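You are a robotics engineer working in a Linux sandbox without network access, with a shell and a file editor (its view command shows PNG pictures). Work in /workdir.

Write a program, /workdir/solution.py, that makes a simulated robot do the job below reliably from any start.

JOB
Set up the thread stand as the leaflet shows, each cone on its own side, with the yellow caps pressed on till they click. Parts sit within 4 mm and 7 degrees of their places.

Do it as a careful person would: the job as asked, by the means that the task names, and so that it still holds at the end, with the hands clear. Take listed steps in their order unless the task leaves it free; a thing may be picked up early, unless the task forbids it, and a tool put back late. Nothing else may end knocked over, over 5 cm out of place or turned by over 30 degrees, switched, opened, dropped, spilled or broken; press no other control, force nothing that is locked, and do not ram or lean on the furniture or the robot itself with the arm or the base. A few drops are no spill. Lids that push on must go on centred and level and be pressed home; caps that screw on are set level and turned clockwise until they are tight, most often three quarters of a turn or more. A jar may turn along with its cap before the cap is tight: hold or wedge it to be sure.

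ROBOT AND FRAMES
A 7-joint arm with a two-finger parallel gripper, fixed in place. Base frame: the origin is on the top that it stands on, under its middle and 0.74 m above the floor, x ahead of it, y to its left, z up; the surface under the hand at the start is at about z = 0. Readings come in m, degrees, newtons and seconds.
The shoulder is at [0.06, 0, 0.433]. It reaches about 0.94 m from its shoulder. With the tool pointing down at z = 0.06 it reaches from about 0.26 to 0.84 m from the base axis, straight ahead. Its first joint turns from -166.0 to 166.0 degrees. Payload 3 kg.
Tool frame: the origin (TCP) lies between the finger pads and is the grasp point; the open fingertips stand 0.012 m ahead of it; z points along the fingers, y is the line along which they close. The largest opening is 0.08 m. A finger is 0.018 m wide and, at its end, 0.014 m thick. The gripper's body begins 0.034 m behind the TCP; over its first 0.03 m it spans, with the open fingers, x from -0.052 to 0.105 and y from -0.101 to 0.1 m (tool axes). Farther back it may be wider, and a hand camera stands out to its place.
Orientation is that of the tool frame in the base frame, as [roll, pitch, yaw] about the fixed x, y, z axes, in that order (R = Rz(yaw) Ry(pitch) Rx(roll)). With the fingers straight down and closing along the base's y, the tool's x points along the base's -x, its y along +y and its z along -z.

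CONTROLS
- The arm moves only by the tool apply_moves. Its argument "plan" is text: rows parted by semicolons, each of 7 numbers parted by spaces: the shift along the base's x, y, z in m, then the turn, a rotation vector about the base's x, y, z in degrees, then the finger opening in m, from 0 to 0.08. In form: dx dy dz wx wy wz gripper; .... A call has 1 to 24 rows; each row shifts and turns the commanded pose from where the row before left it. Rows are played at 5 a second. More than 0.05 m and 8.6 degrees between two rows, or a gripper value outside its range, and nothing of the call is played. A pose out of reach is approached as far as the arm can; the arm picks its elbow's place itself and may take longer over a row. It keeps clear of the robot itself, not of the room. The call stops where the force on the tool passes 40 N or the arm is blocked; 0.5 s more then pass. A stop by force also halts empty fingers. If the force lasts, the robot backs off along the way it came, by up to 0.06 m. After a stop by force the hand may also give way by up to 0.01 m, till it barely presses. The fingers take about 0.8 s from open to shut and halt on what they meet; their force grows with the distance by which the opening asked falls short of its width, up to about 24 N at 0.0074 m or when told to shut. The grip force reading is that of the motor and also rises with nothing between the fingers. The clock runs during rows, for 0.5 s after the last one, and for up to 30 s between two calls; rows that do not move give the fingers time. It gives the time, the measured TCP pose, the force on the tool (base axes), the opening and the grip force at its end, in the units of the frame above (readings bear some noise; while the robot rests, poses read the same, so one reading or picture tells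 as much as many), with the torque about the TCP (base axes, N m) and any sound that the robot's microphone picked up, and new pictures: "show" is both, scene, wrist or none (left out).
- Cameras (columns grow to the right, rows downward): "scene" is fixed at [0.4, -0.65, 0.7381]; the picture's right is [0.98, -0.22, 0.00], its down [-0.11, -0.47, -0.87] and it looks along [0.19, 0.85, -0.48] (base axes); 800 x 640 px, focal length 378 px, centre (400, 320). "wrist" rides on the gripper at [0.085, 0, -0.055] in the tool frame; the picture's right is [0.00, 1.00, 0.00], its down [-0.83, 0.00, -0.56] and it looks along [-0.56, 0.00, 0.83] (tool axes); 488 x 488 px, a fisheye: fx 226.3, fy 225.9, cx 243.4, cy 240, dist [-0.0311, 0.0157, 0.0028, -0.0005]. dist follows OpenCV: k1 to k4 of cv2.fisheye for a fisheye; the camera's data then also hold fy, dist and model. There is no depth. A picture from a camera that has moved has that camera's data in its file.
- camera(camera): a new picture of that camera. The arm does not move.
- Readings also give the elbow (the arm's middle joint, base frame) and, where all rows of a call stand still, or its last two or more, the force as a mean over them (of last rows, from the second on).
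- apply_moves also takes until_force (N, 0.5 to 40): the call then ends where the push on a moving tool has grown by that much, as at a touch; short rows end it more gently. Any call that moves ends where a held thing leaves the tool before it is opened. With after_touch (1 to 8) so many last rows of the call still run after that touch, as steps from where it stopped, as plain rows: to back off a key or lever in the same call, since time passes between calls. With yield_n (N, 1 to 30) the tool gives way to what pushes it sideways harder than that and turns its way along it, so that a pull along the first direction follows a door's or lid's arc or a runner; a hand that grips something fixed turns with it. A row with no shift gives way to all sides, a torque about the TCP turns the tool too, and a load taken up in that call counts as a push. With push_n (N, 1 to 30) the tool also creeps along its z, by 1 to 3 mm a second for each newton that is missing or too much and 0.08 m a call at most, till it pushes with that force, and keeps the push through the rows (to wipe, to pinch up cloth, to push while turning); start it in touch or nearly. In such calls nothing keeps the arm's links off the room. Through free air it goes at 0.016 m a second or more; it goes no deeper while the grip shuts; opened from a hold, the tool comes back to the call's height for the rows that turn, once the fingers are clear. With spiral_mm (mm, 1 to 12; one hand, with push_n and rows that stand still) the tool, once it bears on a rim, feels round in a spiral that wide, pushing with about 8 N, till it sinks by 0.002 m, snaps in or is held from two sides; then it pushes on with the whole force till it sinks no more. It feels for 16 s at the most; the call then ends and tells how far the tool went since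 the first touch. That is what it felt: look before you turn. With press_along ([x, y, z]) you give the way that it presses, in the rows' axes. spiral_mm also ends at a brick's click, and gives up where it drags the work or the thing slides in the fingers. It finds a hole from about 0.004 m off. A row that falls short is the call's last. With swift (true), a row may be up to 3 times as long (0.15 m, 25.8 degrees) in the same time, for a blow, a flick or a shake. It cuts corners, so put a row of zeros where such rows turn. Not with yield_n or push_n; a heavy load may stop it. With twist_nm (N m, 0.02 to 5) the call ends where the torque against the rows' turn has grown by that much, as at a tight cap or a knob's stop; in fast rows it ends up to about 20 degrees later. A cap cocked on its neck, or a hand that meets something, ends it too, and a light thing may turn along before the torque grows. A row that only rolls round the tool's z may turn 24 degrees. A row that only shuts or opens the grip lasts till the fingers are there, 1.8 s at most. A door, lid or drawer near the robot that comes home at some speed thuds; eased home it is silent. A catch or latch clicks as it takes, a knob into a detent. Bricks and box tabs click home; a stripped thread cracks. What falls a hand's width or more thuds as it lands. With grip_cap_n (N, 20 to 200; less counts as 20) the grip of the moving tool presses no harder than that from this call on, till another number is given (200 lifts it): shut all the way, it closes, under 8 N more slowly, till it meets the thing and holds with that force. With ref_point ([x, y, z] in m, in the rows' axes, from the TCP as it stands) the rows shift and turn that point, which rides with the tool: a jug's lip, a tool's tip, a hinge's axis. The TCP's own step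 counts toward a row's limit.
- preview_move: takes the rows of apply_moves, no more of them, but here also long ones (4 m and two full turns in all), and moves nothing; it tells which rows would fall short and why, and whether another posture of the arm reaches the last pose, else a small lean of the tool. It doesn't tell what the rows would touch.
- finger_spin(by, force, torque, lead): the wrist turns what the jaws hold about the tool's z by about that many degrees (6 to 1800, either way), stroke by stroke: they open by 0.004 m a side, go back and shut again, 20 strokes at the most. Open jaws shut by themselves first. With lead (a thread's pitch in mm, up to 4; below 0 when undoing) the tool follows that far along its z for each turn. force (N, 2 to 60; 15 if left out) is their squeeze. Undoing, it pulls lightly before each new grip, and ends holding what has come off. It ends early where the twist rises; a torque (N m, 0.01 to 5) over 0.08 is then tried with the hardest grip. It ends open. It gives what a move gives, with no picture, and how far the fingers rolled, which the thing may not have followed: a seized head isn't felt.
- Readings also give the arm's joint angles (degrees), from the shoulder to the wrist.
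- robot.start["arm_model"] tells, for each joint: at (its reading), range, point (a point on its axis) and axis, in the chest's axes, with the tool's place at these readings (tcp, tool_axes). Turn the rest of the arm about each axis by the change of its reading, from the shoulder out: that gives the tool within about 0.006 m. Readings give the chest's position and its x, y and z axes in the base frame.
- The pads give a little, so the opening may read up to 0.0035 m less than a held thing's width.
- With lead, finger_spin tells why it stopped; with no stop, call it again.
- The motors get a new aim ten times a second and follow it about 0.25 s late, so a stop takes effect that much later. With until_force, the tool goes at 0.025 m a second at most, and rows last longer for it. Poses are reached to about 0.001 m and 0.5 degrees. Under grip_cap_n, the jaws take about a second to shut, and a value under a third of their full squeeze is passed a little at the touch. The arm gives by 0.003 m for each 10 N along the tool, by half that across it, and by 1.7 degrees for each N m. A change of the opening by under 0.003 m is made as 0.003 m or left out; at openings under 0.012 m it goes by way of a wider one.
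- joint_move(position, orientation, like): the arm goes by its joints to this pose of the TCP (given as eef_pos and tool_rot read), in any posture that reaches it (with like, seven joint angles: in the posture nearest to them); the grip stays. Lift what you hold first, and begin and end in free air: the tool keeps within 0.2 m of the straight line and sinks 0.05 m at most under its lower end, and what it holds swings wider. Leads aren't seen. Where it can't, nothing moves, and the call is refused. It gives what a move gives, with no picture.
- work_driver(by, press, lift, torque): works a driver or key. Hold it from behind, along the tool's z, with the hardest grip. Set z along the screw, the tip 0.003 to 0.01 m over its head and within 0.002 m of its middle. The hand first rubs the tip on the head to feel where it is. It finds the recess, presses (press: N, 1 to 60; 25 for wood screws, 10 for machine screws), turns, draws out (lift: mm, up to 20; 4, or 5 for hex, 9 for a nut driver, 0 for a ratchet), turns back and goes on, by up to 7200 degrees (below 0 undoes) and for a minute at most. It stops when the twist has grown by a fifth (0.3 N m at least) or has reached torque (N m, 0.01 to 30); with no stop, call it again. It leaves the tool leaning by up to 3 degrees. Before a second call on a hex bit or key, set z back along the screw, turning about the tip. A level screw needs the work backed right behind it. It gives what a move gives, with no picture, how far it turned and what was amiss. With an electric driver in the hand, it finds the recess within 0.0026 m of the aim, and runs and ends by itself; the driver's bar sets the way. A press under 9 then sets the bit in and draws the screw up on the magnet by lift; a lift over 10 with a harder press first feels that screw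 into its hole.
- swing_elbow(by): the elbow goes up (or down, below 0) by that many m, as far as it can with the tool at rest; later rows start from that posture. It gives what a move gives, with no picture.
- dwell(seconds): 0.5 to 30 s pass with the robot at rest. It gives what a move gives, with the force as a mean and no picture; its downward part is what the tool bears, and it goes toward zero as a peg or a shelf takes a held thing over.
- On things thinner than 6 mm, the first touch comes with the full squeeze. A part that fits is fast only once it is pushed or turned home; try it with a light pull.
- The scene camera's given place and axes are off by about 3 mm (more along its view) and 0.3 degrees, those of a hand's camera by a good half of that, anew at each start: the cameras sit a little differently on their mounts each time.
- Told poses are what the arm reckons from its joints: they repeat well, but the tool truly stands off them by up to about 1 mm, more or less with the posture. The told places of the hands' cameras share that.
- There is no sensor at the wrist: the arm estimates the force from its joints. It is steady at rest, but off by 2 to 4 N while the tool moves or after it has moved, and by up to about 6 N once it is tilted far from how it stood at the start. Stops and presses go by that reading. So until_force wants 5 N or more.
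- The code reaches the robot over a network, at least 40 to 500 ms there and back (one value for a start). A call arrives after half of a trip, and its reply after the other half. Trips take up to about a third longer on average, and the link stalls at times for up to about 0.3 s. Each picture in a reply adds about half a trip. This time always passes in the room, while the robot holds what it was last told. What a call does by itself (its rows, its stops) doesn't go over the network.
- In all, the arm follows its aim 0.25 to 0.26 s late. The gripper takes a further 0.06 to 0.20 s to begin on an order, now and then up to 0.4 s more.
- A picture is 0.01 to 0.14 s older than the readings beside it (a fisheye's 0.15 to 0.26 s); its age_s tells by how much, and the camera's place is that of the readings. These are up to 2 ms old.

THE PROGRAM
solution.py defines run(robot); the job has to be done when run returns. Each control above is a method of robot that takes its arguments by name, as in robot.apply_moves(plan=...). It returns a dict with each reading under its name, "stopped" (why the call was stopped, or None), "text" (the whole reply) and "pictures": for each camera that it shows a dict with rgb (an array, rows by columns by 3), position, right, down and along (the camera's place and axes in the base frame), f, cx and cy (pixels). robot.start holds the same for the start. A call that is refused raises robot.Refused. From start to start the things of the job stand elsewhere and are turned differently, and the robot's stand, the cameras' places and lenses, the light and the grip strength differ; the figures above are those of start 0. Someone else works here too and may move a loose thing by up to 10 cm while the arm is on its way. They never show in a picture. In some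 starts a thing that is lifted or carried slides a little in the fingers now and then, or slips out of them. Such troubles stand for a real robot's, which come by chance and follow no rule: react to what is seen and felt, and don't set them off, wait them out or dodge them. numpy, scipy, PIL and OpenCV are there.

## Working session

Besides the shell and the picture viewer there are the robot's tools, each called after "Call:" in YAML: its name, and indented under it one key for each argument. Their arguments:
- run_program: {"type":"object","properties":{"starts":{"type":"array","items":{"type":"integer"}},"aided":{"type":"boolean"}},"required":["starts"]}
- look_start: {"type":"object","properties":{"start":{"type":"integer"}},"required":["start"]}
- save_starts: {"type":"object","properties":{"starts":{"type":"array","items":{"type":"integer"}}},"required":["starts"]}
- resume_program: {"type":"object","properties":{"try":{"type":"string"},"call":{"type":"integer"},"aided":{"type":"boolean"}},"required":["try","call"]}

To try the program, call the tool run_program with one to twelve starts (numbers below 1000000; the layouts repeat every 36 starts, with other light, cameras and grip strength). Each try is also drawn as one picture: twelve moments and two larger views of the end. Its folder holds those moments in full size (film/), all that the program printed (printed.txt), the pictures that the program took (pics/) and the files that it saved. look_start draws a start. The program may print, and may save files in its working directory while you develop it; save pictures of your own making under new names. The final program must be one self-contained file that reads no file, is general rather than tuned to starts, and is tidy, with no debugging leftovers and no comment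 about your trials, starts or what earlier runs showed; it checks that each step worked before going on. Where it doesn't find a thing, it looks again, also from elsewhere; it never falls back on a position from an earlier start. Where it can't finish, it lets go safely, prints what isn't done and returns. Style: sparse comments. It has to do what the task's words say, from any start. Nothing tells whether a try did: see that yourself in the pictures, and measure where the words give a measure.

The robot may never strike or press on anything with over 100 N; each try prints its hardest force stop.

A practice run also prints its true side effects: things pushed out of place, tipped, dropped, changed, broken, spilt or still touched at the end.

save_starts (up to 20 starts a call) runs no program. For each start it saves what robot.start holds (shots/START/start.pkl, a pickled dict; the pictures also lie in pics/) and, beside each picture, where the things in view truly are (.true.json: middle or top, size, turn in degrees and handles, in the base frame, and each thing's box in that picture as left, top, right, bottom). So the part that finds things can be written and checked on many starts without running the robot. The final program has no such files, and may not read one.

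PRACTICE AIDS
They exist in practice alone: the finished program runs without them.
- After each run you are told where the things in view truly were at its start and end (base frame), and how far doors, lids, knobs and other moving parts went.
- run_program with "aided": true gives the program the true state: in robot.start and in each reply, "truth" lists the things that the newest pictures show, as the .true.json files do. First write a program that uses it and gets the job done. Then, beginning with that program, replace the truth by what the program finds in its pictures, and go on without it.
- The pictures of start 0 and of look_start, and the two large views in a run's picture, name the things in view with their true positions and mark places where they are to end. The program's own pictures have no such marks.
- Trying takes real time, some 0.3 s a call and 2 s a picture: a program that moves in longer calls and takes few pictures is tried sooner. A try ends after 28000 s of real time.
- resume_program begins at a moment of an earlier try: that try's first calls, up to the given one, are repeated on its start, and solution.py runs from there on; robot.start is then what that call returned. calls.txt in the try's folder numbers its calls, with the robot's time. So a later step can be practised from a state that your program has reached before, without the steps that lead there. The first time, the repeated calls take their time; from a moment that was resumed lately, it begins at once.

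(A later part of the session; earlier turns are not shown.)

```bash
cd /workdir && cat src/a_arm.py src/b_shapes.py src/d_motion.py
```

```text
from collections import namedtuple

import cv2
import numpy as np
from scipy.spatial.transform import Rotation

MM = 0.001
EX, EY, UP = np.eye(3)
DOWN = np.diag([-1.0, 1.0, -1.0])


# ---------------------------------------------------------------- geometry

def rot(axis, degrees):
    """Rotation matrices about axis 0, 1 or 2."""
    a = np.radians(degrees)
    m = np.zeros(np.shape(a) + (3, 3))
    i, j = (axis + 1) % 3, (axis + 2) % 3
    m[..., axis, axis] = 1
    m[..., i, i] = m[..., j, j] = np.cos(a)
    m[..., j, i] = np.sin(a)
    m[..., i, j] = -np.sin(a)
    return m


def turn(vector):
    return Rotation.from_rotvec(vector).as_matrix()


def turn_between(start, end):
    return Rotation.from_matrix(end @ np.swapaxes(start, -1, -2)).as_rotvec()


def norm(v):
    return np.linalg.norm(v, axis=-1)


def unit(v):
    return v / (norm(v)[..., None] + 1e-12)


def heading(v):
    return np.degrees(np.arctan2(v[..., 1], v[..., 0]))


def wrap(angle, period=360.0):
    return (angle + period / 2) % period - period / 2


def grid(*axes):
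    return np.stack(np.meshgrid(*axes, indexing="ij"), -1).reshape(-1, len(axes))


def span(low, high, step):
    return np.linspace(low, high, int(np.ceil(abs(high - low) / step - 1e-9)) + 1)


# ---------------------------------------------------------------- the arm's model

SHOULDER = np.array([0.06, 0.0, 0.433])
LIMITS = np.array([[-164, 164], [-99, 99], [-164, 164], [29, 174], [-164, 164], [-33, 179], [-209, 119.0]])
JOINT_AXES = (2, 1, 2, 1, 2, 1, 2)
LINKS = {2: [0.0825, 0, 0.316], 3: [-0.0825, 0, 0.384], 5: [-0.088, 0, 0.207]}
HAND_BOXES = MM * np.array([
    [[-24, -103, -65], [24, 103, -35]], [[-31, -106, -108], [31, 106, -65]],
    [[-54, -18, -90], [-30, 18, -47]], [[72, -15, -90], [114, 15, -52]],
    [[28, -7, -105], [80, 7, -72]], [[-50, -85, -175], [50, 85, -108]]])
FINGER_BOXES = MM * np.array([[[-10, 0, -12], [10, 17, 12]], [[-11, 3, -36], [11, 28, -12]]])
STAND = np.concatenate([
    grid(span(-0.2, 0.145, 0.015), [-0.13, 0.215], [0.08, 0.1]),
    grid([0.145], span(-0.13, 0.215, 0.012), [0.08, 0.1]),
    grid(span(-0.1, 0.13, 0.03), span(-0.11, 0.2, 0.03), [0.1]),
    grid([-0.14], [0.15, 0.19], span(0.1, 1.0, 0.04))])


def forward(q):
    """TCP, tool axes, and each joint's point and frame, for postures q in degrees."""
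    frame = np.broadcast_to(np.eye(3), q.shape[:-1] + (3, 3))
    at = np.broadcast_to(SHOULDER, q.shape[:-1] + (3,))
    points, frames = [], []
    for i, axis in enumerate(JOINT_AXES):
        frame = frame @ rot(axis, q[..., i])
        points.append(at)
        frames.append(frame)
        if i in LINKS:
            at = at + frame @ LINKS[i]
    return at, frame, np.stack(points, -2), np.stack(frames, -3)


def inverse(p, R, seeds, rounds=30):
    """Postures near the seeds that reach the poses, and which of them do."""
    q = np.array(seeds, float)
    for left in range(rounds, -1, -1):
        at, frame, points, frames = forward(q)
        error = np.concatenate([p - at, 0.3 * turn_between(frame, R)], -1)
        if not left or norm(error).max() < 1e-4:
            break
        axes = np.stack([frames[:, i, :, a] for i, a in enumerate(JOINT_AXES)], 1)
        J = np.concatenate([np.cross(axes, at[:, None] - points), 0.3 * axes], -1)
        room = np.minimum(q - LIMITS[:, 0], LIMITS[:, 1] - q)
        weighted = J * np.clip(room / 25, 0.05, 1)[..., None]
        damping = (1e-5 + 0.03 * norm(error))[:, None, None] * np.eye(6)
        step = weighted @ np.linalg.solve(np.swapaxes(J, 1, 2) @ weighted + damping, error[..., None])
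        q = np.clip(q + np.degrees(step[..., 0]), LIMITS[:, 0], LIMITS[:, 1])
    return q, norm(error) < 4e-4


def seed_postures(p, R, swivel):
    """Rough postures for the poses, the elbow swung sideways by swivel degrees."""
    wrist = p - 0.207 * R[:, :, 2] - SHOULDER
    wrist[:, :2] -= 0.06 * unit(wrist[:, :2])
    reach = np.clip(norm(wrist), 0.22, 0.7)
    bend = 26.8 + np.degrees(np.arccos((reach ** 2 - 0.2609) / 0.2565))
    local = np.array(LINKS[2]) + rot(1, bend) @ LINKS[3]
    pitch = np.degrees(np.arccos(unit(wrist)[:, 2]) - np.arctan2(local[:, 0], local[:, 2]))
    upper = turn(unit(wrist) * np.radians(swivel)) @ rot(2, heading(wrist)) @ rot(1, pitch)
    side = np.where(pitch < 0, -1.0, 1.0) if swivel == 0 else np.ones(len(p))
    q1 = heading(upper[:, :, 2] * side[:, None])
    side = np.where(abs(wrap(q1 - heading(wrist))) > 100, -side, side)
    q1 = heading(upper[:, :, 2] * side[:, None])
    q2 = side * np.degrees(np.arccos(np.clip(upper[:, 2, 2], -1, 1)))
    q3 = heading((np.swapaxes(rot(2, q1) @ rot(1, q2), 1, 2) @ upper)[:, :, 0])
    hand = np.swapaxes(upper @ rot(1, bend), 1, 2) @ R
    q5 = heading(hand[:, :, 2])
    q5 = np.where((abs(q5) > 100) & (hand[:, 2, 2] > 0.85), wrap(q5 + 180), q5)
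    hand = np.swapaxes(rot(2, q5), 1, 2) @ hand
    q6 = np.degrees(np.arctan2(hand[:, 0, 2], hand[:, 2, 2]))
    q7 = wrap(heading((np.swapaxes(rot(1, q6), 1, 2) @ hand)[:, :, 0]) + 45) - 45
    return np.clip(np.stack([q1, q2, q3, bend, q5, q6, q7], 1), LIMITS[:, 0] + 5, LIMITS[:, 1] - 5)


def hand_boxes(opening):
    finger = FINGER_BOXES + [0, opening / 2, 0]
    other = finger * [1, -1, 1]
    other[:, :, 1] = other[:, ::-1, 1]
    return np.concatenate([HAND_BOXES, finger, other])


def box_corners(boxes):
    return np.concatenate([grid(*box.T) for box in boxes])


def hand_clearance(p, R, boxes, points, table=0.0):
    """Least distance from boxes in the tool frame to the points and the table, for each pose."""
    gap = (p[:, 2] - table + (R[:, 2] @ box_corners(boxes).T).min(1)).astype(np.float32)
    near = (points > p.min(0) - 0.22).all(1) & (points < p.max(0) + 0.22).all(1)
    if near.any():
        local = ((points[near] - p[:, None]) @ R).astype(np.float32).transpose(2, 0, 1).copy()
        for low, high in boxes.astype(np.float32):
            d = [np.maximum(low[i] - local[i], local[i] - high[i]) for i in range(3)]
            outside = np.sqrt(sum(np.maximum(v, 0) ** 2 for v in d))
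            inside = np.minimum(np.maximum(np.maximum(d[0], d[1]), d[2]), 0)
            gap = np.minimum(gap, (outside + inside).min(1))
    return gap


def arm_clearance(q, points):
    """Least distances of the arm's links to the points, and of the hand and wrist to the arm itself."""
    p, R, at, frames = forward(q)
    elbow, wrist, side, forearm = at[:, 3], at[:, 4], frames[:, 4, :, 1], frames[:, 4, :, 2]
    balls = [(p - 0.17 * R[:, :, 2], 0.05), (p - 0.24 * R[:, :, 2], 0.05), (wrist, 0.058),
             (wrist + 0.075 * side, 0.055), (wrist - 0.1 * forearm + 0.075 * side, 0.045),
             (wrist - 0.2 * forearm + 0.03 * side, 0.06), (wrist - 0.3 * forearm, 0.068), (elbow, 0.11)]
    centres = np.stack([c for c, _ in balls], 1)
    radii = np.array([r for _, r in balls])
    flat = centres.reshape(-1, 3)
    high = points[points[:, 2] > flat[:, 2].min() - 0.15]
    squares = (flat ** 2).sum(1)[:, None] + (high ** 2).sum(1) - 2 * flat @ high.T
    room = np.sqrt(np.maximum(squares.min(1, initial=1.0), 0)).reshape(len(q), -1)
    room = (np.minimum(room, centres[:, :, 2]) - radii).min(1)

    corners = p[:, None] + box_corners(HAND_BOXES) @ np.swapaxes(R, 1, 2)
    probes = np.concatenate([centres[:, :5], corners, p[:, None]], 1)
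    sizes = np.concatenate([radii[:5], np.zeros(corners.shape[1]), [0.02]])
    own = np.full(len(q), 1.0)
    across = frames[:, 1, :, 1] * 0.07
    for a, b, radius in ((SHOULDER - 0.3 * UP + 0 * p, SHOULDER + 0 * p, 0.075),
                         (SHOULDER - across, SHOULDER + across, 0.065),
                         (SHOULDER + 0 * p, SHOULDER + 0.2 * frames[:, 1, :, 2], 0.065)):
        d = (b - a)[:, None]
        t = np.clip(((probes - a[:, None]) * d).sum(-1) / (d ** 2).sum(-1), 0, 1)
        own = np.minimum(own, (norm(probes - a[:, None] - t[..., None] * d) - sizes).min(1) - radius)
    return room, own


def posture_cost(q, points):
    room, own = arm_clearance(q, points)
    slack = np.minimum(q - LIMITS[:, 0], LIMITS[:, 1] - q)
    cost = (np.maximum(1 - slack / 18, 0) ** 2).sum(1) * 3
    cost += 4 * np.maximum(1 - room / 0.04, 0) ** 2 + 4 * np.maximum(1 - own / 0.04, 0) ** 2
    cost += 0.5 * (q[:, 4] / 90) ** 2 + 0.3 * (q[:, 2] / 90) ** 2 + 0.1 * ((q[:, 6] + 45) / 150) ** 2
    return np.where((room < 0.005) | (own < 0.005), np.inf, cost)


# ---------------------------------------------------------------- the things' shapes (mm; origin under the middle)

COLOURS = ("table", "red", "blue", "yellow", "green", "tan", "white", "dark", "grey", "hole", "card", "steel", "hand")
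TABLE, RED, BLUE, YELLOW, GREEN, TAN, WHITE, DARK, GREY, HOLE, CARD, STEEL, HAND = range(len(COLOURS))


def disc(radius, n=32):
    a = np.arange(n) * 2 * np.pi / n
    return radius * 2 / (1 + np.cos(np.pi / n)) * np.stack([np.cos(a), np.sin(a)], 1)


def rectangle(width, depth, corner=0.0):
    signs = np.array([[1, 1], [-1, 1], [-1, -1], [1, -1.0]])
    if not corner:
        return signs * [width / 2, depth / 2]
    a = np.radians(90 * np.arange(4)[:, None] + np.linspace(0, 90, 6))
    arcs = corner * np.stack([np.cos(a), np.sin(a)], -1)
    return (arcs + (signs * [width / 2 - corner, depth / 2 - corner])[:, None]).reshape(-1, 2)


class Solid:
    """A convex prism or frustum, with points along its edges."""

    def __init__(self, colour, outline, z0, z1, taper=1.0, at=(0, 0, 0), R=np.eye(3), mark=False, step=4.0):
        self.colour, self.mark = colour, mark
        at = np.append(at, 0)[:3]
        low, high = (MM * (np.column_stack([outline * k, np.full(len(outline), z)]) @ R.T + at)
                     for k, z in ((1, z0), (taper, z1)))
        sides = unit(np.cross(np.roll(low, -1, 0) - low, high - low))
        axis = R[:, 2]
        self.normals = np.vstack([sides, axis, -axis])
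        self.offsets = (self.normals * np.vstack([low, high[0], low[0]])).sum(1)
        self.corners = np.vstack([low, high])
        self.centre = self.corners.mean(0)
        self.radius = norm(self.corners - self.centre).max()
        edges = []
        for i, side in enumerate(sides):
            j = (i + 1) % len(sides)
            edges.append((high[i], high[j], side, axis))
            if not mark:
                edges += [(low[i], low[j], side, -axis), (low[j], high[j], side, sides[j])]
        rows = []
        for a, b, n1, n2 in edges:
            count = max(1, int(round(norm(b - a) / (step * MM))))
            rows += [np.r_[a + (b - a) * (k + 0.5) / count, unit(b - a), n1, n2, norm(b - a) / count]
                     for k in range(count)]
        self.edges = np.array(rows)

    def entry(self, origin, rays, shrink=0.0):
        """How far each ray goes before it enters, infinite for a miss."""
        slope = rays @ self.normals.T
        slope[abs(slope) < 1e-9] = 1e-9
        t = (self.offsets - shrink - self.normals @ origin) / slope
        near = np.where(slope < 0, t, 0).max(1)
        return np.where(near < np.where(slope > 0, t, np.inf).min(1), near, np.inf)


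class Shape:
    def __init__(self, solids, symmetry, extra=None):
        self.solids, self.symmetry = solids, symmetry
        self.colour = solids[0].colour
        self.edges = np.vstack([s.edges for s in solids])
        self.owner = np.concatenate([np.full(len(s.edges), i) for i, s in enumerate(solids)])
        self.corners = np.vstack([s.corners for s in solids])
        self.box = np.array([self.corners.min(0), self.corners.max(0)])
        self.centre = self.box.mean(0)
        self.radius = norm(self.corners - self.centre).max()
        self.height = self.corners[:, 2].max()
        self.core = np.vstack([0.6 * s.edges[:, :3] + 0.4 * s.centre for s in solids if not s.mark])
        points = np.vstack([self.corners, self.edges[:, :3]] + ([] if extra is None else [extra]))
        self.points = points[np.unique(np.floor(points / 0.008), axis=0, return_index=True)[1]]


def mark(colour, outline, z, at=(0, 0), R=np.eye(3)):
    return Solid(colour, outline, z - 0.5, z + 0.05, at=at, R=R, mark=True, step=2.5)


def cone_shape(colour):
    return Shape([Solid(colour, disc(26), 3, 74, 0.75), Solid(colour, disc(25), 0, 3, 1.04),
                  Solid(colour, disc(19.5), 74, 76, 0.95), Solid(TAN, disc(11.3), 76, 80),
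                  mark(HOLE, disc(6.8, 16), 80), mark(HOLE, disc(13), 0, R=rot(0, 180))], 0)


def guide_shape():
    solids = [Solid(GREEN, rectangle(19.5, 19.5), 0, 17, step=2.5), mark(HOLE, rectangle(8.6, 8.6), 17)]
    for side in (-1, 1):
        eye = np.array([55.0 * side, -56.0])
        solids += [Solid(GREEN, rectangle(62, 7), 0, 6, at=0.52 * eye, R=rot(2, heading(eye))),
                   Solid(WHITE, disc(8, 16), 0, 6, at=eye)]
    return Shape(solids, 360)


def tray_shape(colour, extra=()):
    solids = [Solid(colour, rectangle(220, 240, 10), 0, 4, step=10)]
    for angle, reach, length in ((0, 120, 204), (90, 110, 224), (180, 120, 204), (270, 110, 224)):
        R = rot(2, angle)
        solids.append(Solid(colour, rectangle(length, 3), 4, 14, at=R @ [0, reach - 1.5, 0], R=R, step=8))
    return Shape(solids + list(extra), 360 if extra else 180)


ROUND_SOCKETS = np.array([[-55.0, -18, 28], [55, -18, 28]])
SQUARE_SOCKET = np.array([0.0, 38, 36])
ROUND_SLEEVES = np.array([[-70.0, 70, 28], [0, 70, 28]])
SQUARE_SLEEVE = np.array([70.0, 70, 28])
LEAFLET_LEAN = rot(0, 60)
SHAPES = {
    "spindle": Shape([Solid(STEEL, disc(6, 20), 0, 113), Solid(STEEL, disc(4, 12), 113, 124, step=2.5),
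                      Solid(STEEL, disc(4, 12), 124, 125, 0.78)], 0),
    "holder": Shape([Solid(WHITE, disc(28), 1, 10), Solid(WHITE, disc(27), 0, 1, 28 / 27),
                     Solid(WHITE, disc(12.5, 24), 10, 28, 0.73),
                     mark(HOLE, disc(6.5, 16), 28), mark(HOLE, disc(6.5, 16), 0, R=rot(0, 180))], 0),
    "red cone": cone_shape(RED),
    "blue cone": cone_shape(BLUE),
    "cap": Shape([Solid(YELLOW, disc(12.9), 1.4, 13.8), Solid(YELLOW, disc(12.9), 13.8, 15.8),
                  Solid(YELLOW, disc(12.9), 15.8, 17, 0.55), Solid(YELLOW, disc(11.4), 0, 1.4, 12.9 / 11.4),
                  mark(HOLE, disc(4.5, 12), 0, R=rot(0, 180))], 0),
    "mast": Shape([Solid(STEEL, rectangle(12, 12), 0, 155), Solid(STEEL, rectangle(8, 8), 155, 173, step=2)], 90),
    "guide": guide_shape(),
    "foot": Shape(
        [Solid(DARK, rectangle(199.5, 120, 19), 1, 8.5, step=6)]
        + [Solid(DARK, disc(15, 24), 9.5, s[2], at=s[:2]) for s in ROUND_SOCKETS]
        + [mark(HOLE, disc(6.5, 20), s[2], s[:2]) for s in ROUND_SOCKETS]
        + [Solid(DARK, rectangle(25, 25), 9.5, 36, at=SQUARE_SOCKET[:2]),
           mark(HOLE, rectangle(12.6, 12.6), 36, SQUARE_SOCKET[:2])], 360),
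    "spindle tray": tray_shape(TAN, [Solid(TAN, disc(11, 20), 4, 28, at=s[:2]) for s in ROUND_SLEEVES]
                               + [Solid(TAN, rectangle(22, 22), 4, 28, at=SQUARE_SLEEVE[:2])]),
    "cone tray": tray_shape(GREY),
    "leaflet": Shape([Solid(CARD, rectangle(420, 300), -2, 0, at=(0, -20, 134), R=LEAFLET_LEAN, step=12),
                      Solid(CARD, rectangle(420, 190), 0, 2, at=(0, 1), step=20)], 360,
                     MM * (grid(span(-210, 210, 18), span(-148, 148, 18), [0]) @ LEAFLET_LEAN.T + [0, -20, 134])),
}


class Thing:
    """A shape at a pose. It rests on base; if it sits in a socket, it can lean about the height pivot."""

    def __init__(self, kind, p, R, pivot=None):
        self.kind, self.shape = kind, SHAPES[kind]
        self.p, self.R = np.array(p, float), np.array(R, float)
        self.base, self.pivot, self.fitted = None, pivot, False

    def at(self, local):
        return self.p + np.asarray(local) @ self.R.T

    def copy(self):
        return Thing(self.kind, self.p, self.R, self.pivot)

    def out_of(self, p, R):
        """The thing, given in the frame at p and R, in the base frame."""
        return Thing(self.kind, p + R @ self.p, R @ self.R)

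    def within(self, p, R):
        return Thing(self.kind, (self.p - p) @ R, R.T @ self.R)

    @property
    def middle(self):
        return self.at(self.shape.centre)

    @property
    def top(self):
        return self.at(self.shape.height * UP)

    @property
    def lowest(self):
        return self.at(self.shape.corners)[:, 2].min()

    @property
    def big(self):
        return self.shape.radius > 0.1

    @property
    def lean(self):
        return np.degrees(np.arccos(np.clip(self.R[2, 2], -1, 1)))

    def contains(self, points):
        local = (points - self.p) @ self.R
        return np.any([(local @ s.normals.T < s.offsets).all(1) for s in self.shape.solids], 0)

    def trace(self, origin, rays, shrink=0.0):
        """Distance to the first hit along each ray, and the colour there."""
        depth, colour = np.full(len(rays), np.inf), np.zeros(len(rays), int)
        origin, rays = (origin - self.p) @ self.R, rays @ self.R
        for solid in [self.shape] + self.shape.solids:
            to = solid.centre - origin
            near = np.nonzero(to @ to - np.maximum(rays @ to, 0) ** 2 < solid.radius ** 2)[0]
            if solid is self.shape:
                if not len(near):
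                    break
            elif len(near):
                t = solid.entry(origin, rays[near], shrink)
                first = t < depth[near]
                depth[near[first]], colour[near[first]] = t[first], solid.colour
        return depth, colour


# ---------------------------------------------------------------- moving

CAMERA = np.array([0.085, 0.0, -0.055])
SWIVELS = (0, 30, -30, 60, -60)


class Trouble(Exception):
    """A step went wrong, and the scene needs a new look."""


def tool_axes(yaw, tilt):
    return rot(2, yaw) @ rot(1, tilt) @ DOWN


def way_out(R):
    """The direction in which an empty hand leaves a grasp."""
    return unit(UP - R[..., 2])


def best_postures(p, R, points, near):
    """The best posture for each pose, and its cost."""
    n = len(SWIVELS)
    seeds = np.concatenate([seed_postures(p, R, swivel) for swivel in SWIVELS])
    q, reached = inverse(np.tile(p, (n, 1)), np.tile(R, (n, 1, 1)), seeds)
    cost = np.where(reached, posture_cost(q, points), np.inf) + norm(q - near) / 600
    best = cost.reshape(n, -1).argmin(0) * len(p) + np.arange(len(p))
    return q[best], cost[best]


def rate_strokes(p, R, strokes, gap, boxes, points, near):
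    """Costs of straight strokes from poses with the given gaps, and the postures at their far ends."""
    for part in (0.3, 0.6, 1.0):
        gap = np.minimum(gap, hand_clearance(p + part * strokes, R, boxes, points))
    cost, postures = np.full(len(p), np.inf), np.zeros((len(p), 7))
    free = np.nonzero(gap > 0.002)[0]
    if len(free):
        low, low_cost = best_postures(p[free], R[free], points, near)
        postures[free], reached = inverse(p[free] + strokes[free], R[free], low)
        high_cost = np.where(reached, posture_cost(postures[free], points), np.inf)
        cost[free] = low_cost + high_cost / 2 + 5 * np.maximum(1 - gap[free] / 0.02, 0) ** 2
    return cost, postures


def carrying_clearance(p, R, opening, load, points):
    gap = hand_clearance(p, R, hand_boxes(opening), points)
    if load:
        gap = np.minimum(gap, hand_clearance(p + R @ load.p, R @ load.R, load.shape.box[None], points))
    return gap


def route(start, goal, opening, load, points, margin=0.03):
    """Postures by which the arm and its load get to the goal clear of the points, or None."""
    def gaps(q):
        p, R = forward(q)[:2]
        return np.minimum(carrying_clearance(p, R, opening, load, points), np.minimum(*arm_clearance(q, points)) + 0.01), p

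    end_gaps, ends = gaps(np.array([start, goal]))

    def clear(a, b):
        gap, p = gaps(a + span(0, 1, 2 / max(abs(b - a).max(), 2))[:, None] * (b - a))
        aside = norm((p[:, None] - ends) * [1, 1, 0])
        return (gap > np.minimum((np.minimum(end_gaps - 0.004, 0.7 * end_gaps) + 4 * margin * aside).min(1), margin)).all()

    def raised(q):
        p, R = forward(q)[:2]
        out = (p - SHOULDER) * [1, 1, 0]
        inward = unit(out) * np.clip((0.47 - norm(out)) / 0.2, -1, 1)
        shifts = np.array([rise * (UP + pull * inward) for rise in (0.04, 0.08, 0.14, 0.22, 0.3) for pull in (0, 0.6)])
        found, reached = inverse(p + shifts, np.tile(R, (len(shifts), 1, 1)), np.tile(q, (len(shifts), 1)))
        return [(norm(shift), [via]) for shift, via in zip(shifts[reached], found[reached])]

    if clear(start, goal):
        return [goal]
    ups, downs = ([(0, [])] + [(cost, via) for cost, via in raised(q) if clear(q, via[0])] for q in (start, goal))
    pairs = sorted(((a + b, up, down) for a, up in ups for b, down in downs), key=lambda pair: pair[0])
    for _, up, down in pairs[1:]:
        if clear((up + [start])[0], (down + [goal])[0]):
            return up + down + [goal]
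    for _, up, down in pairs[::4]:
        a, b = (up + [start])[0], (down + [goal])[0]
        for _, via in raised((a + b) / 2)[1::2]:
            if clear(a, via[0]) and clear(via[0], b):
                return up + via + down + [goal]
    return route(start, goal, opening, load, points, margin / 2) if margin > 0.01 else None


class Arm:
    def __init__(self, robot):
        self.robot, self.opening, self.clicks = robot, 0.08, 0
        self.read(robot.start)
        self.aim = self.p, self.R

    def read(self, reply):
        self.p = np.array(reply["eef_pos"], float)
        self.R = Rotation.from_euler("xyz", reply["tool_rot"], degrees=True).as_matrix()
        self.q = np.array(reply["joint angles"], float)
        self.width, self.force = reply["grip_width"], np.array(reply["ft_force"], float)
        self.clicks += any(word in reply.get("text", "") for word in ("snap", "click"))
        self.slipped = "left the tool" in str(reply.get("stopped"))
        dev.reply(reply)  # dev
        return not reply.get("stopped")

    def slide(self, p, R=None, step=0.03, **options):
        """Move the tool straight to a pose; tells whether it got there."""
        R = self.aim[1] if R is None else R
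        shift, swing = p - self.aim[0], np.degrees(turn_between(self.aim[1], R))
        rows = int(np.clip(np.ceil(max(norm(shift) / step, norm(swing) / 6)), 1, 24))
        row = " ".join(f"{v:.6f}" for v in np.r_[shift / rows, swing / rows, self.opening])
        arrived = self.read(self.robot.apply_moves(plan="; ".join([row] * rows), **options))
        self.aim = (p, R) if arrived else (self.p, self.R)
        return arrived

    def shift(self, by, **options):
        return self.slide(self.aim[0] + by, **options)

    def relax(self):
        """Stop pushing."""
        self.slide(self.p)

    def grip(self, opening):
        self.opening = min(opening, 0.08)
        self.shift(np.zeros(3))

    def swing(self, q):
        """Move by the joints; tells whether the arm took the order."""
        p, R = forward(q)[:2]
        angles = Rotation.from_matrix(R).as_euler("xyz", degrees=True)
        try:
            arrived = self.read(self.robot.joint_move(position=p.tolist(), orientation=angles.tolist(), like=q.tolist()))
        except self.robot.Refused:
            dev.log("REFUSED", np.round(self.q), np.round(q))  # dev
            return False
        self.aim = (p, R) if arrived else (self.p, self.R)
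        if not arrived:
            raise Trouble("the part slipped out" if self.slipped else "the arm was stopped on its way")
        return True

    def picture(self):
        reply = self.robot.apply_moves(plan=f"0 0 0 0 0 0 {self.opening:.6f}", show="wrist")
        self.read(reply)
        return reply["pictures"]["wrist"]
```

```bash
cd /workdir && cat src/c_vision.py
```

```text
# ---------------------------------------------------------------- pictures

INF = 9.0
# Bounds on log(R/G), log(B/G) and log brightness against the table top, and their softness.
COLOUR_BOUNDS = {
    TABLE: ((-0.08, 0.055), (-0.08, 0.055), (-INF, INF), 0.03),
    RED: ((0.62, INF), (-0.3, INF), (-INF, INF), 0.2),
    BLUE: ((-INF, 0.05), (0.33, INF), (-INF, INF), 0.15),
    YELLOW: ((0.0, 0.65), (-INF, -0.48), (-0.9, INF), 0.15),
    GREEN: ((-INF, -0.11), (-INF, -0.05), (-INF, INF), 0.08),
    TAN: ((0.15, 0.7), (-0.7, -0.07), (-0.7, INF), 0.06),
    WHITE: ((0.06, 0.2), (-0.04, 0.14), (0.0, INF), 0.05),
    DARK: ((0.05, 0.2), (0.035, 0.2), (-1.5, 0.05), 0.04),
    GREY: ((0.05, 0.19), (0.045, 0.2), (-0.3, 0.7), 0.04),
    HOLE: ((-INF, INF), (-INF, INF), (-INF, -0.7), 0.3),
    CARD: ((0.07, 0.24), (-0.1, 0.09), (0.05, INF), 0.05),
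    STEEL: ((0.03, 0.25), (-0.04, 0.25), (-0.2, INF), 0.05),
}
TABLE_AGAINST_HAND = np.exp([-0.144, 0, -0.066])


def sample(image, uv):
    flat = uv.reshape(-1, 2).astype(np.float32)
    count = len(flat)
    flat = np.pad(flat, ((0, 256 - count % 256), (0, 0))).reshape(-1, 256, 2)
    values = cv2.remap(image, flat, None, cv2.INTER_LINEAR, borderMode=cv2.BORDER_REPLICATE)
    return values.reshape((-1,) + image.shape[2:])[:count].reshape(uv.shape[:-1] + image.shape[2:])


def table_colour(rgb, guess):
    """The table top's colour in a wrist picture; it serves as the white balance."""
    if guess is None:
        guess = np.median(rgb[420:470, 190:300].reshape(-1, 3), 0) * TABLE_AGAINST_HAND
        guess *= 110 / guess[1]
    pixels = rgb[10:300:2, 60:430:2].reshape(-1, 3)
    pixels = pixels[(pixels[:, 1] > 25) & (pixels[:, 1] < 200)]
    for reach in (0.07, 0.05, 0.04):
        ratio = np.log((pixels + 8) / (guess + 8))
        alike = norm(ratio[:, [0, 2]] - ratio[:, 1:2]) < reach
        if alike.sum() > 1200:
            guess = np.median(pixels[alike], 0)
    return guess


class Mount:
    """The wrist camera's place and axes in the tool frame as told, and their error."""

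    def __init__(self, picture, p, R):
        u, _, v = np.linalg.svd(np.array([picture["right"], picture["down"], picture["along"]], float))
        self.place, self.axes, self.error = (np.array(picture["position"]) - p) @ R, u @ v @ R, np.zeros(6)


class View:
    """A wrist picture with its camera's model."""

    def __init__(self, picture, p, R, opening, mount, balance):
        self.tool_p, self.tool_R, self.mount = p, R, mount
        self.f = np.array([picture["f"], picture["fy"]])
        self.c = np.array([picture["cx"], picture["cy"]])
        self.k = np.append(np.array(picture["dist"])[::-1], 1)
        self.rgb = cv2.GaussianBlur(picture["rgb"].astype(np.float32), (0, 0), 0.6)
        self.balance = table_colour(self.rgb, balance)
        ratio = np.log((self.rgb + 8) / (self.balance + 8).astype(np.float32))
        self.features = ratio[..., 0] - ratio[..., 1], ratio[..., 2] - ratio[..., 1], ratio[..., 1]
        self.members, self.tensor = {}, None
        self.hand = Thing("cap", p, R)
        self.hand.shape = Shape([Solid(HAND, rectangle(*(b - a)[:2]), a[2], b[2], at=(a + b)[:2] / 2, step=500)
                                 for a, b in hand_boxes(opening)[[0, 1, 6, 7, 8, 9]] / MM], 360)
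        self.carried = []

    @property
    def origin(self):
        return self.tool_p + self.tool_R @ (self.mount.place + self.mount.error[:3])

    @property
    def axes(self):
        return self.mount.axes @ (self.tool_R @ turn(self.mount.error[3:])).T

    def project(self, points):
        q = (points - self.origin) @ self.axes.T
        r = np.hypot(q[..., 0], q[..., 1]) + 1e-12
        angle = np.minimum(np.arctan2(r, q[..., 2]), 1.5)
        return q[..., :2] * (angle * np.polyval(self.k, angle ** 2) / r)[..., None] * self.f + self.c

    def rays(self, uv):
        m = (uv - self.c) / self.f
        r = norm(m) + 1e-12
        angle = r
        for _ in range(5):
            angle = r / np.polyval(self.k, angle ** 2)
        return np.concatenate([m * (np.sin(angle) / r)[..., None], np.cos(angle)[..., None]], -1) @ self.axes

    def on_level(self, uv, z):
        rays = self.rays(uv)
        return self.origin + rays * ((z - self.origin[2]) / np.minimum(rays[..., 2], -1e-3))[..., None]

    def shows(self, uv):
        return (norm(uv - self.c) < 240) & (uv.min(-1) > 4) & (uv[..., 0] < self.rgb.shape[1] - 5)

    def member(self, colour):
        """How well each pixel fits a colour, from 0 to 1."""
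        if colour not in self.members:
            *bounds, soft = COLOUR_BOUNDS[colour]
            self.members[colour] = np.prod([
                np.clip(np.minimum(f - low, high - f) / width + 0.5, 0, 1)
                for f, (low, high), width in zip(self.features, bounds, (soft, soft, 0.3))], 0)
            if colour == STEEL:
                ratio = np.log((self.rgb + 8) / (cv2.medianBlur(self.rgb.astype(np.uint8), 41) + 8.0))
                self.members[colour] *= (ratio.mean(2) > 0.22) | (ratio[..., 2] - ratio[..., 0] > 0.2)
        return self.members[colour]

    def edginess(self, uv, normal):
        """How clearly an edge runs through the pixels, across the normals."""
        if self.tensor is None:
            gx, gy = (cv2.Sobel(self.rgb, -1, i, 1 - i) / 8 for i in (1, 0))
            tensor = np.stack([(gx * gx).sum(2), (gx * gy).sum(2), (gy * gy).sum(2)], -1)
            self.tensor = cv2.GaussianBlur(tensor, (0, 0), 0.9)
        xx, xy, yy = np.moveaxis(sample(self.tensor, uv), -1, 0)
        across = xx * normal[..., 0] ** 2 + 2 * xy * normal[..., 0] * normal[..., 1] + yy * normal[..., 1] ** 2
        return np.maximum(across - 3 * (xx + yy - across), 0) / (xx + yy + 25)


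class Outline:
    """The edges of a thing that a view should show, given what else is there."""

    def __init__(self, thing, view, others):
        edges, solids, owner = thing.shape.edges, thing.shape.solids, thing.shape.owner
        to_eye = (view.origin - thing.p) @ thing.R - edges[:, :3]
        n1, n2 = edges[:, 6:9], edges[:, 9:12]
        front1, front2 = (n1 * to_eye).sum(1) > 0, (n2 * to_eye).sum(1) > 0
        is_mark = np.array([s.mark for s in solids])[owner]
        rim = np.where(is_mark, front2, front1 != front2)
        index = np.nonzero(rim | (front1 & front2 & ((n1 * n2).sum(1) < 0.7)))[0]
        total = edges[index, 12].sum()
        index = index[view.shows(view.project(thing.at(edges[index, :3])))]
        rays = unit(-to_eye[index]) @ thing.R.T
        distance = norm(to_eye[index])
        seen = thing.trace(view.origin, rays, 0.3 * MM)[0] > distance
        others = [t for t in others if t is not thing] + [view.hand] + view.carried
        for other in others:
            seen &= other.trace(view.origin, rays, (0.8 if other.kind in FLOORS else -1.2) * MM)[0] > distance
        index, rays, distance = index[seen], rays[seen], distance[seen]

        self.view, self.index, self.local = view, index, edges[index, :3]
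        # Steel that lies flat mirrors the ceiling; steel that stands has no colour of its own.
        self.tinted = thing.shape.colour != STEEL or thing.lean > 55
        self.share = edges[index, 12].sum() / max(total, 1e-9)
        points, along = thing.at(self.local), edges[index, 3:6] @ thing.R.T
        outward = unit(np.cross(along, rays))
        facing = np.where(is_mark[index, None], n1[index], n1[index] + n2[index]) @ thing.R.T
        outward *= np.where((outward * facing).sum(1) < 0, -1, 1)[:, None]
        uv = view.project(points)
        tangent = view.project(points + along * MM) - uv
        self.normal = unit(tangent)[:, ::-1] * [1, -1]
        self.normal *= np.where((self.normal * (view.project(points + outward * MM) - uv)).sum(1) < 0, -1, 1)[:, None]

        past = unit(points + outward * (1.5 * distance / view.f[0])[:, None] - view.origin)
        depth, beyond = np.full(len(index), np.inf), np.full(len(index), TABLE)
        for other in [thing] + others:
            d, colour = other.trace(view.origin, past)
            beyond, depth = np.where(d < depth, colour, beyond), np.minimum(d, depth)
        self.colour = np.array([s.colour for s in solids], int)[owner[index]]
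        self.rim = rim[index] & (beyond != self.colour)
        self.weight = np.minimum(norm(tangent) * edges[index, 12] / MM / 2, 1.5) * np.where(self.rim, 1, 0.4)

    def contrast(self, uv, gap):
        """How well the colours on both sides of the edges fit; uv has the edges on its first axis."""
        normal = self.normal.reshape((len(uv),) + (1,) * (uv.ndim - 2) + (2,))
        inside, outside = np.ones(uv.shape[:-1]), np.zeros(uv.shape[:-1])
        for colour in np.unique(self.colour) if self.tinted else []:
            mine = self.colour == colour
            inside[mine] = sample(self.view.member(colour), uv[mine] - gap * normal[mine])
            mine &= self.rim
            outside[mine] = sample(self.view.member(colour), uv[mine] + gap * normal[mine])
        return inside, outside

    def candidates(self, thing, reach):
        """Offsets along the normals at which the picture has edges, and their strengths."""
        uv = self.view.project(thing.at(self.local))
        steps = np.arange(-reach - 1, reach + 1.1, 0.5)
        line = uv[:, None] + steps[:, None] * self.normal[:, None]
        side = (self.normal[:, ::-1] * [0.7, -0.7])[:, None]
        profile = (sample(self.view.rgb, line + side) + sample(self.view.rgb, line - side)) / 2
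        slope = norm(profile[:, 2:] - profile[:, :-2])
        before, here, after = slope[:, :-2], slope[:, 1:-1], slope[:, 2:]
        offsets = steps[2:-2] + 0.25 * (before - after) / np.minimum(before + after - 2 * here, -1e-6)
        floor = 3 + 0.03 * profile[:, 2:-2].mean(-1)
        inside, outside = self.contrast(line[:, 2:-2], 1.5)
        strength = here ** 2 / (here ** 2 + floor ** 2) * (0.2 + 0.8 * inside) * (1 - 0.8 * outside)
        strength *= np.sqrt(here / (cv2.dilate(here, np.ones((1, 11))) + 1e-6))
        peak = (here >= before) & (here > after)
        return uv, np.where(peak, offsets, 0), strength * peak


# ---------------------------------------------------------------- fitting shapes to pictures

def spread(x=0.0, y=0.0, z=0.0, rx=0.0, ry=0.0, rz=0.0):
    """How far a pose may be off, in mm and degrees."""
    return np.r_[np.array([x, y, z]) * MM, np.radians([rx, ry, rz])]


def edge_terms(thing, view, others, reach, axes, pivot):
    """Edge candidates around a thing's outline, and how the outline moves with the thing and with the camera."""
    outline = Outline(thing, view, others)
    if not len(outline.index):
        return None
    uv, offsets, strengths = outline.candidates(thing, np.ceil(reach * 1.5))
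    points = thing.at(outline.local)
    g = np.stack([((view.project(points + 1e-4 * e) - uv) * outline.normal).sum(1) for e in np.eye(3)], 1) / 1e-4
    of_thing = np.column_stack([g @ axes, np.cross(points - pivot, g) @ axes, outline.rim])
    of_camera = -np.column_stack([g @ view.tool_R, np.cross(points - view.origin, g) @ view.tool_R])
    return of_thing, of_camera, offsets, strengths, outline.weight


def robust_step(J, offsets, strengths, weights, reach, spent):
    """The step, in standard deviations, that best lays the outlines on the candidates."""
    step = np.zeros(J.shape[1])
    for width in np.r_[np.geomspace(reach, 0.7, 7), 0.7, 0.7]:
        odds = strengths * np.exp(-0.5 * ((offsets - (J @ step)[:, None]) / width) ** 2)
        mass = odds.sum(1)
        target = (odds * offsets).sum(1) / (mass + 1e-9)
        w = weights * mass / (mass + 0.3) / max(width, 1.0) ** 2
        step = np.linalg.solve(J.T @ (J * w[:, None]) + np.eye(len(step)), J.T @ (w * target) - spent)
    return step


def nudge(thing, step, axes, pivot):
    swing = turn(axes @ step[3:6])
    thing.p, thing.R = pivot + swing @ (thing.p - pivot) + axes @ step[:3], swing @ thing.R


def fit(thing, views, others, sigma, reach=4.0, axes=np.eye(3), pivot=None, rounds=2):
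    """Move the thing till its edges lie on those of the pictures."""
    pivot = thing.p if pivot is None else pivot
    scale, spent = np.r_[sigma, 0.4], np.zeros(7)
    for _ in range(rounds):
        terms = [t for t in (edge_terms(thing, view, others, reach, axes, pivot) for view in views) if t]
        if not terms:
            return
        J, _, *edges = map(np.concatenate, zip(*terms))
        step = robust_step(J * scale, *edges, reach, spent)
        spent[:6] += step[:6]
        nudge(thing, step * scale, axes, pivot)
        pivot = pivot + axes @ (step * scale)[:3]
        reach = max(reach / 2, 1.5)


def calibrate(mount, sightings, others):
    """Fit the camera's mount along with the places of things, each seen in several views."""
    count = len(sightings)
    scale = np.concatenate([np.r_[spread(5, 5, 0.3, 0, 0, 2 * bool(t.shape.symmetry)), 0.4] for t, _ in sightings]
                           + [spread(2, 2, 2, 0.2, 0.2, 0.2)])
    spent = np.r_[np.zeros(7 * count), mount.error / scale[-6:]]
    for reach in (5, 3, 1.5):
        rows = []
        for i, (thing, views) in enumerate(sightings):
            for terms in filter(None, (edge_terms(thing, v, others, reach, np.eye(3), thing.middle) for v in views)):
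                J = np.zeros((len(terms[0]), len(scale)))
                J[:, 7 * i:7 * i + 7], J[:, -6:] = terms[:2]
                rows.append((J * scale,) + terms[2:])
        step = robust_step(*map(np.concatenate, zip(*rows)), reach, spent)
        spent += step * (np.arange(len(step)) % 7 < 6)
        step *= scale
        for i, (thing, _) in enumerate(sightings):
            nudge(thing, step[7 * i:], np.eye(3), thing.middle)
        mount.error += step[-6:]


def agreement(thing, views, others):
    """How well the pictures bear out the thing's pose (0 to 1), what share of it they show, and how many edges."""
    score, weight, share = 0.0, 1e-9, 0.0
    for view in views:
        outline = Outline(thing, view, others)
        if outline.share > 0.1:
            uv, offsets, strengths = outline.candidates(thing, 2)
            edge = (strengths * np.exp(-0.5 * (offsets / 1.1) ** 2)).max(1)
            inside, outside = outline.contrast(uv, 2.0)
            edge = np.sqrt(edge * view.edginess(uv, outline.normal))
            colour = inside * (1 - outside) if outline.tinted else edge
            w = outline.weight * np.where(outline.rim, 1, 0.3)
            score += (w * (edge + colour) / 2).sum()
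            weight += w.sum()
            share = max(share, outline.share)
    return score / weight, share, weight


def sweep(thing, views, others, shifts, blur, along=None):
    """Rough agreement of the thing at each of the shifts; if along is given, by the edges across it."""
    score, weight = np.zeros(len(shifts)), np.full(len(shifts), 1e-9)
    for view in views:
        outline = Outline(thing, view, others)
        w = outline.weight * outline.rim
        if along is not None:
            points = thing.at(outline.local)
            w = w * (unit(view.project(points + MM * along) - view.project(points)) * outline.normal).sum(1) ** 2
        if np.count_nonzero(w) < 8:
            continue
        w = np.cumsum(w)
        keep = np.searchsorted(w, np.linspace(0.01, 0.99, 56) * w[-1])
        outline.colour, outline.rim, outline.normal = outline.colour[keep], outline.rim[keep], outline.normal[keep]
        uv = view.project(thing.at(outline.local[keep])[:, None] + shifts)
        if outline.tinted:
            inside, outside = outline.contrast(uv, max(1.5, 0.7 * blur * view.f[0] / norm(thing.middle - view.origin)))
            value = inside * (1 - outside)
        else:
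            value = view.edginess(uv, outline.normal[:, None])
        shown = view.shows(uv) * w[-1]
        score += (value * shown).sum(0)
        weight += shown.sum(0) + 3 * w[-1]
    return score / weight


def settle(thing, views, others, radius, step, yaws=(0,), keep=1):
    """The best poses of a thing that is slid and turned on its support, with their agreements."""
    offsets = span(-radius, radius, step)
    shifts = grid(offsets, offsets, [0])
    found = []
    for yaw in yaws:
        trial = Thing(thing.kind, thing.p, rot(2, yaw) @ thing.R)
        trial.p += thing.middle - trial.middle
        scores = sweep(trial, views, others, shifts, step)
        trial.p += shifts[scores.argmax()]
        found.append((scores.max(), trial))
    results = []
    for _, trial in sorted(found, key=lambda f: -f[0])[:keep]:
        turns = 0 if trial.shape.symmetry == 0 and abs(trial.R[2, 2]) > 0.99 else 8
        pixels = max(step * v.f[0] / norm(trial.middle - v.origin) for v in views)
        fit(trial, views, others, spread(10, 10, rz=turns), np.clip(pixels, 2.5, 6), pivot=trial.middle, rounds=3)
        results.append((agreement(trial, views, others)[0], trial))
    return sorted(results, key=lambda f: -f[0])


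def blobs(kind, view, others):
    """Places and headings of patches of the kind's colour and size that no known thing accounts for."""
    shape = SHAPES[kind]
    mask = cv2.GaussianBlur(view.member(shape.colour), (0, 0), 1.5 if shape.radius > 0.1 else 0.5) > 0.5
    if shape.colour in (GREEN, CARD, STEEL):
        mask = cv2.morphologyEx(mask.astype(np.uint8), cv2.MORPH_CLOSE, np.ones((3, 3))) > 0
    uv = np.argwhere(mask)[:, ::-1].astype(float)
    points = view.on_level(uv, 0.012 if shape.colour == STEEL else shape.centre[2] + 0.002)
    free = view.shows(uv) & (norm(points - SHOULDER) < 1.15)
    free &= (points[:, 0] > 0.15) | (points[:, 1] > 0.22) | (points[:, 1] < -0.135)
    rays = view.rays(uv)
    alike = (WHITE, STEEL) if shape.colour in (WHITE, STEEL) else (shape.colour,)
    for other in [view.hand] + view.carried + [t for t in others if t.shape.colour in alike + (CARD,)]:
        free &= np.isinf(other.trace(view.origin, rays, -4 * MM)[0])
    mask[mask] = free
    points = points[free]
    labels = cv2.connectedComponents(mask.astype(np.uint8))[1][mask]
    areas = (norm(points - view.origin) / view.f[0]) ** 2 / np.maximum(-rays[free, 2], 0.3)
    extent = np.sort(np.ptp(shape.corners, axis=0))
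    expected = 0.0012 if kind == "guide" else extent[1] * extent[2]
    sizes = np.bincount(labels, areas, 1) / expected
    found = []
    for i in sorted(np.nonzero((sizes > 0.15) & (sizes < 4))[0], key=lambda i: abs(np.log(sizes[i]))):
        patch = points[labels == i]
        place = np.average(patch, 0, areas[labels == i])
        axes = np.linalg.eigh((patch - place).T @ (patch - place))[1]
        _, width, length = np.ptp(patch @ axes, axis=0)
        if shape.colour != STEEL or max(0.4 * shape.height, 3 * width) < length < 1.5 * shape.height:
            found.append((place, heading(axes[:, 2])))
    return found


def amid_table(place, radius, views, others):
    """Whether the table top, or things known to be on it, show all round a place."""
    ring = np.column_stack([place[:2] + disc(radius), np.zeros(32)])
    shown, fitting = 0, 0
    for view in views:
        uv = view.project(ring)
        known = np.any([np.isfinite(t.trace(view.origin, unit(ring - view.origin), -3 * MM)[0])
                        for t in others + [view.hand]], 0)
        shown += view.shows(uv).sum()
        fitting += (view.shows(uv) & (known | (sample(view.member(TABLE), uv) > 0.3))).sum()
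    return fitting > 0.7 * shown
```

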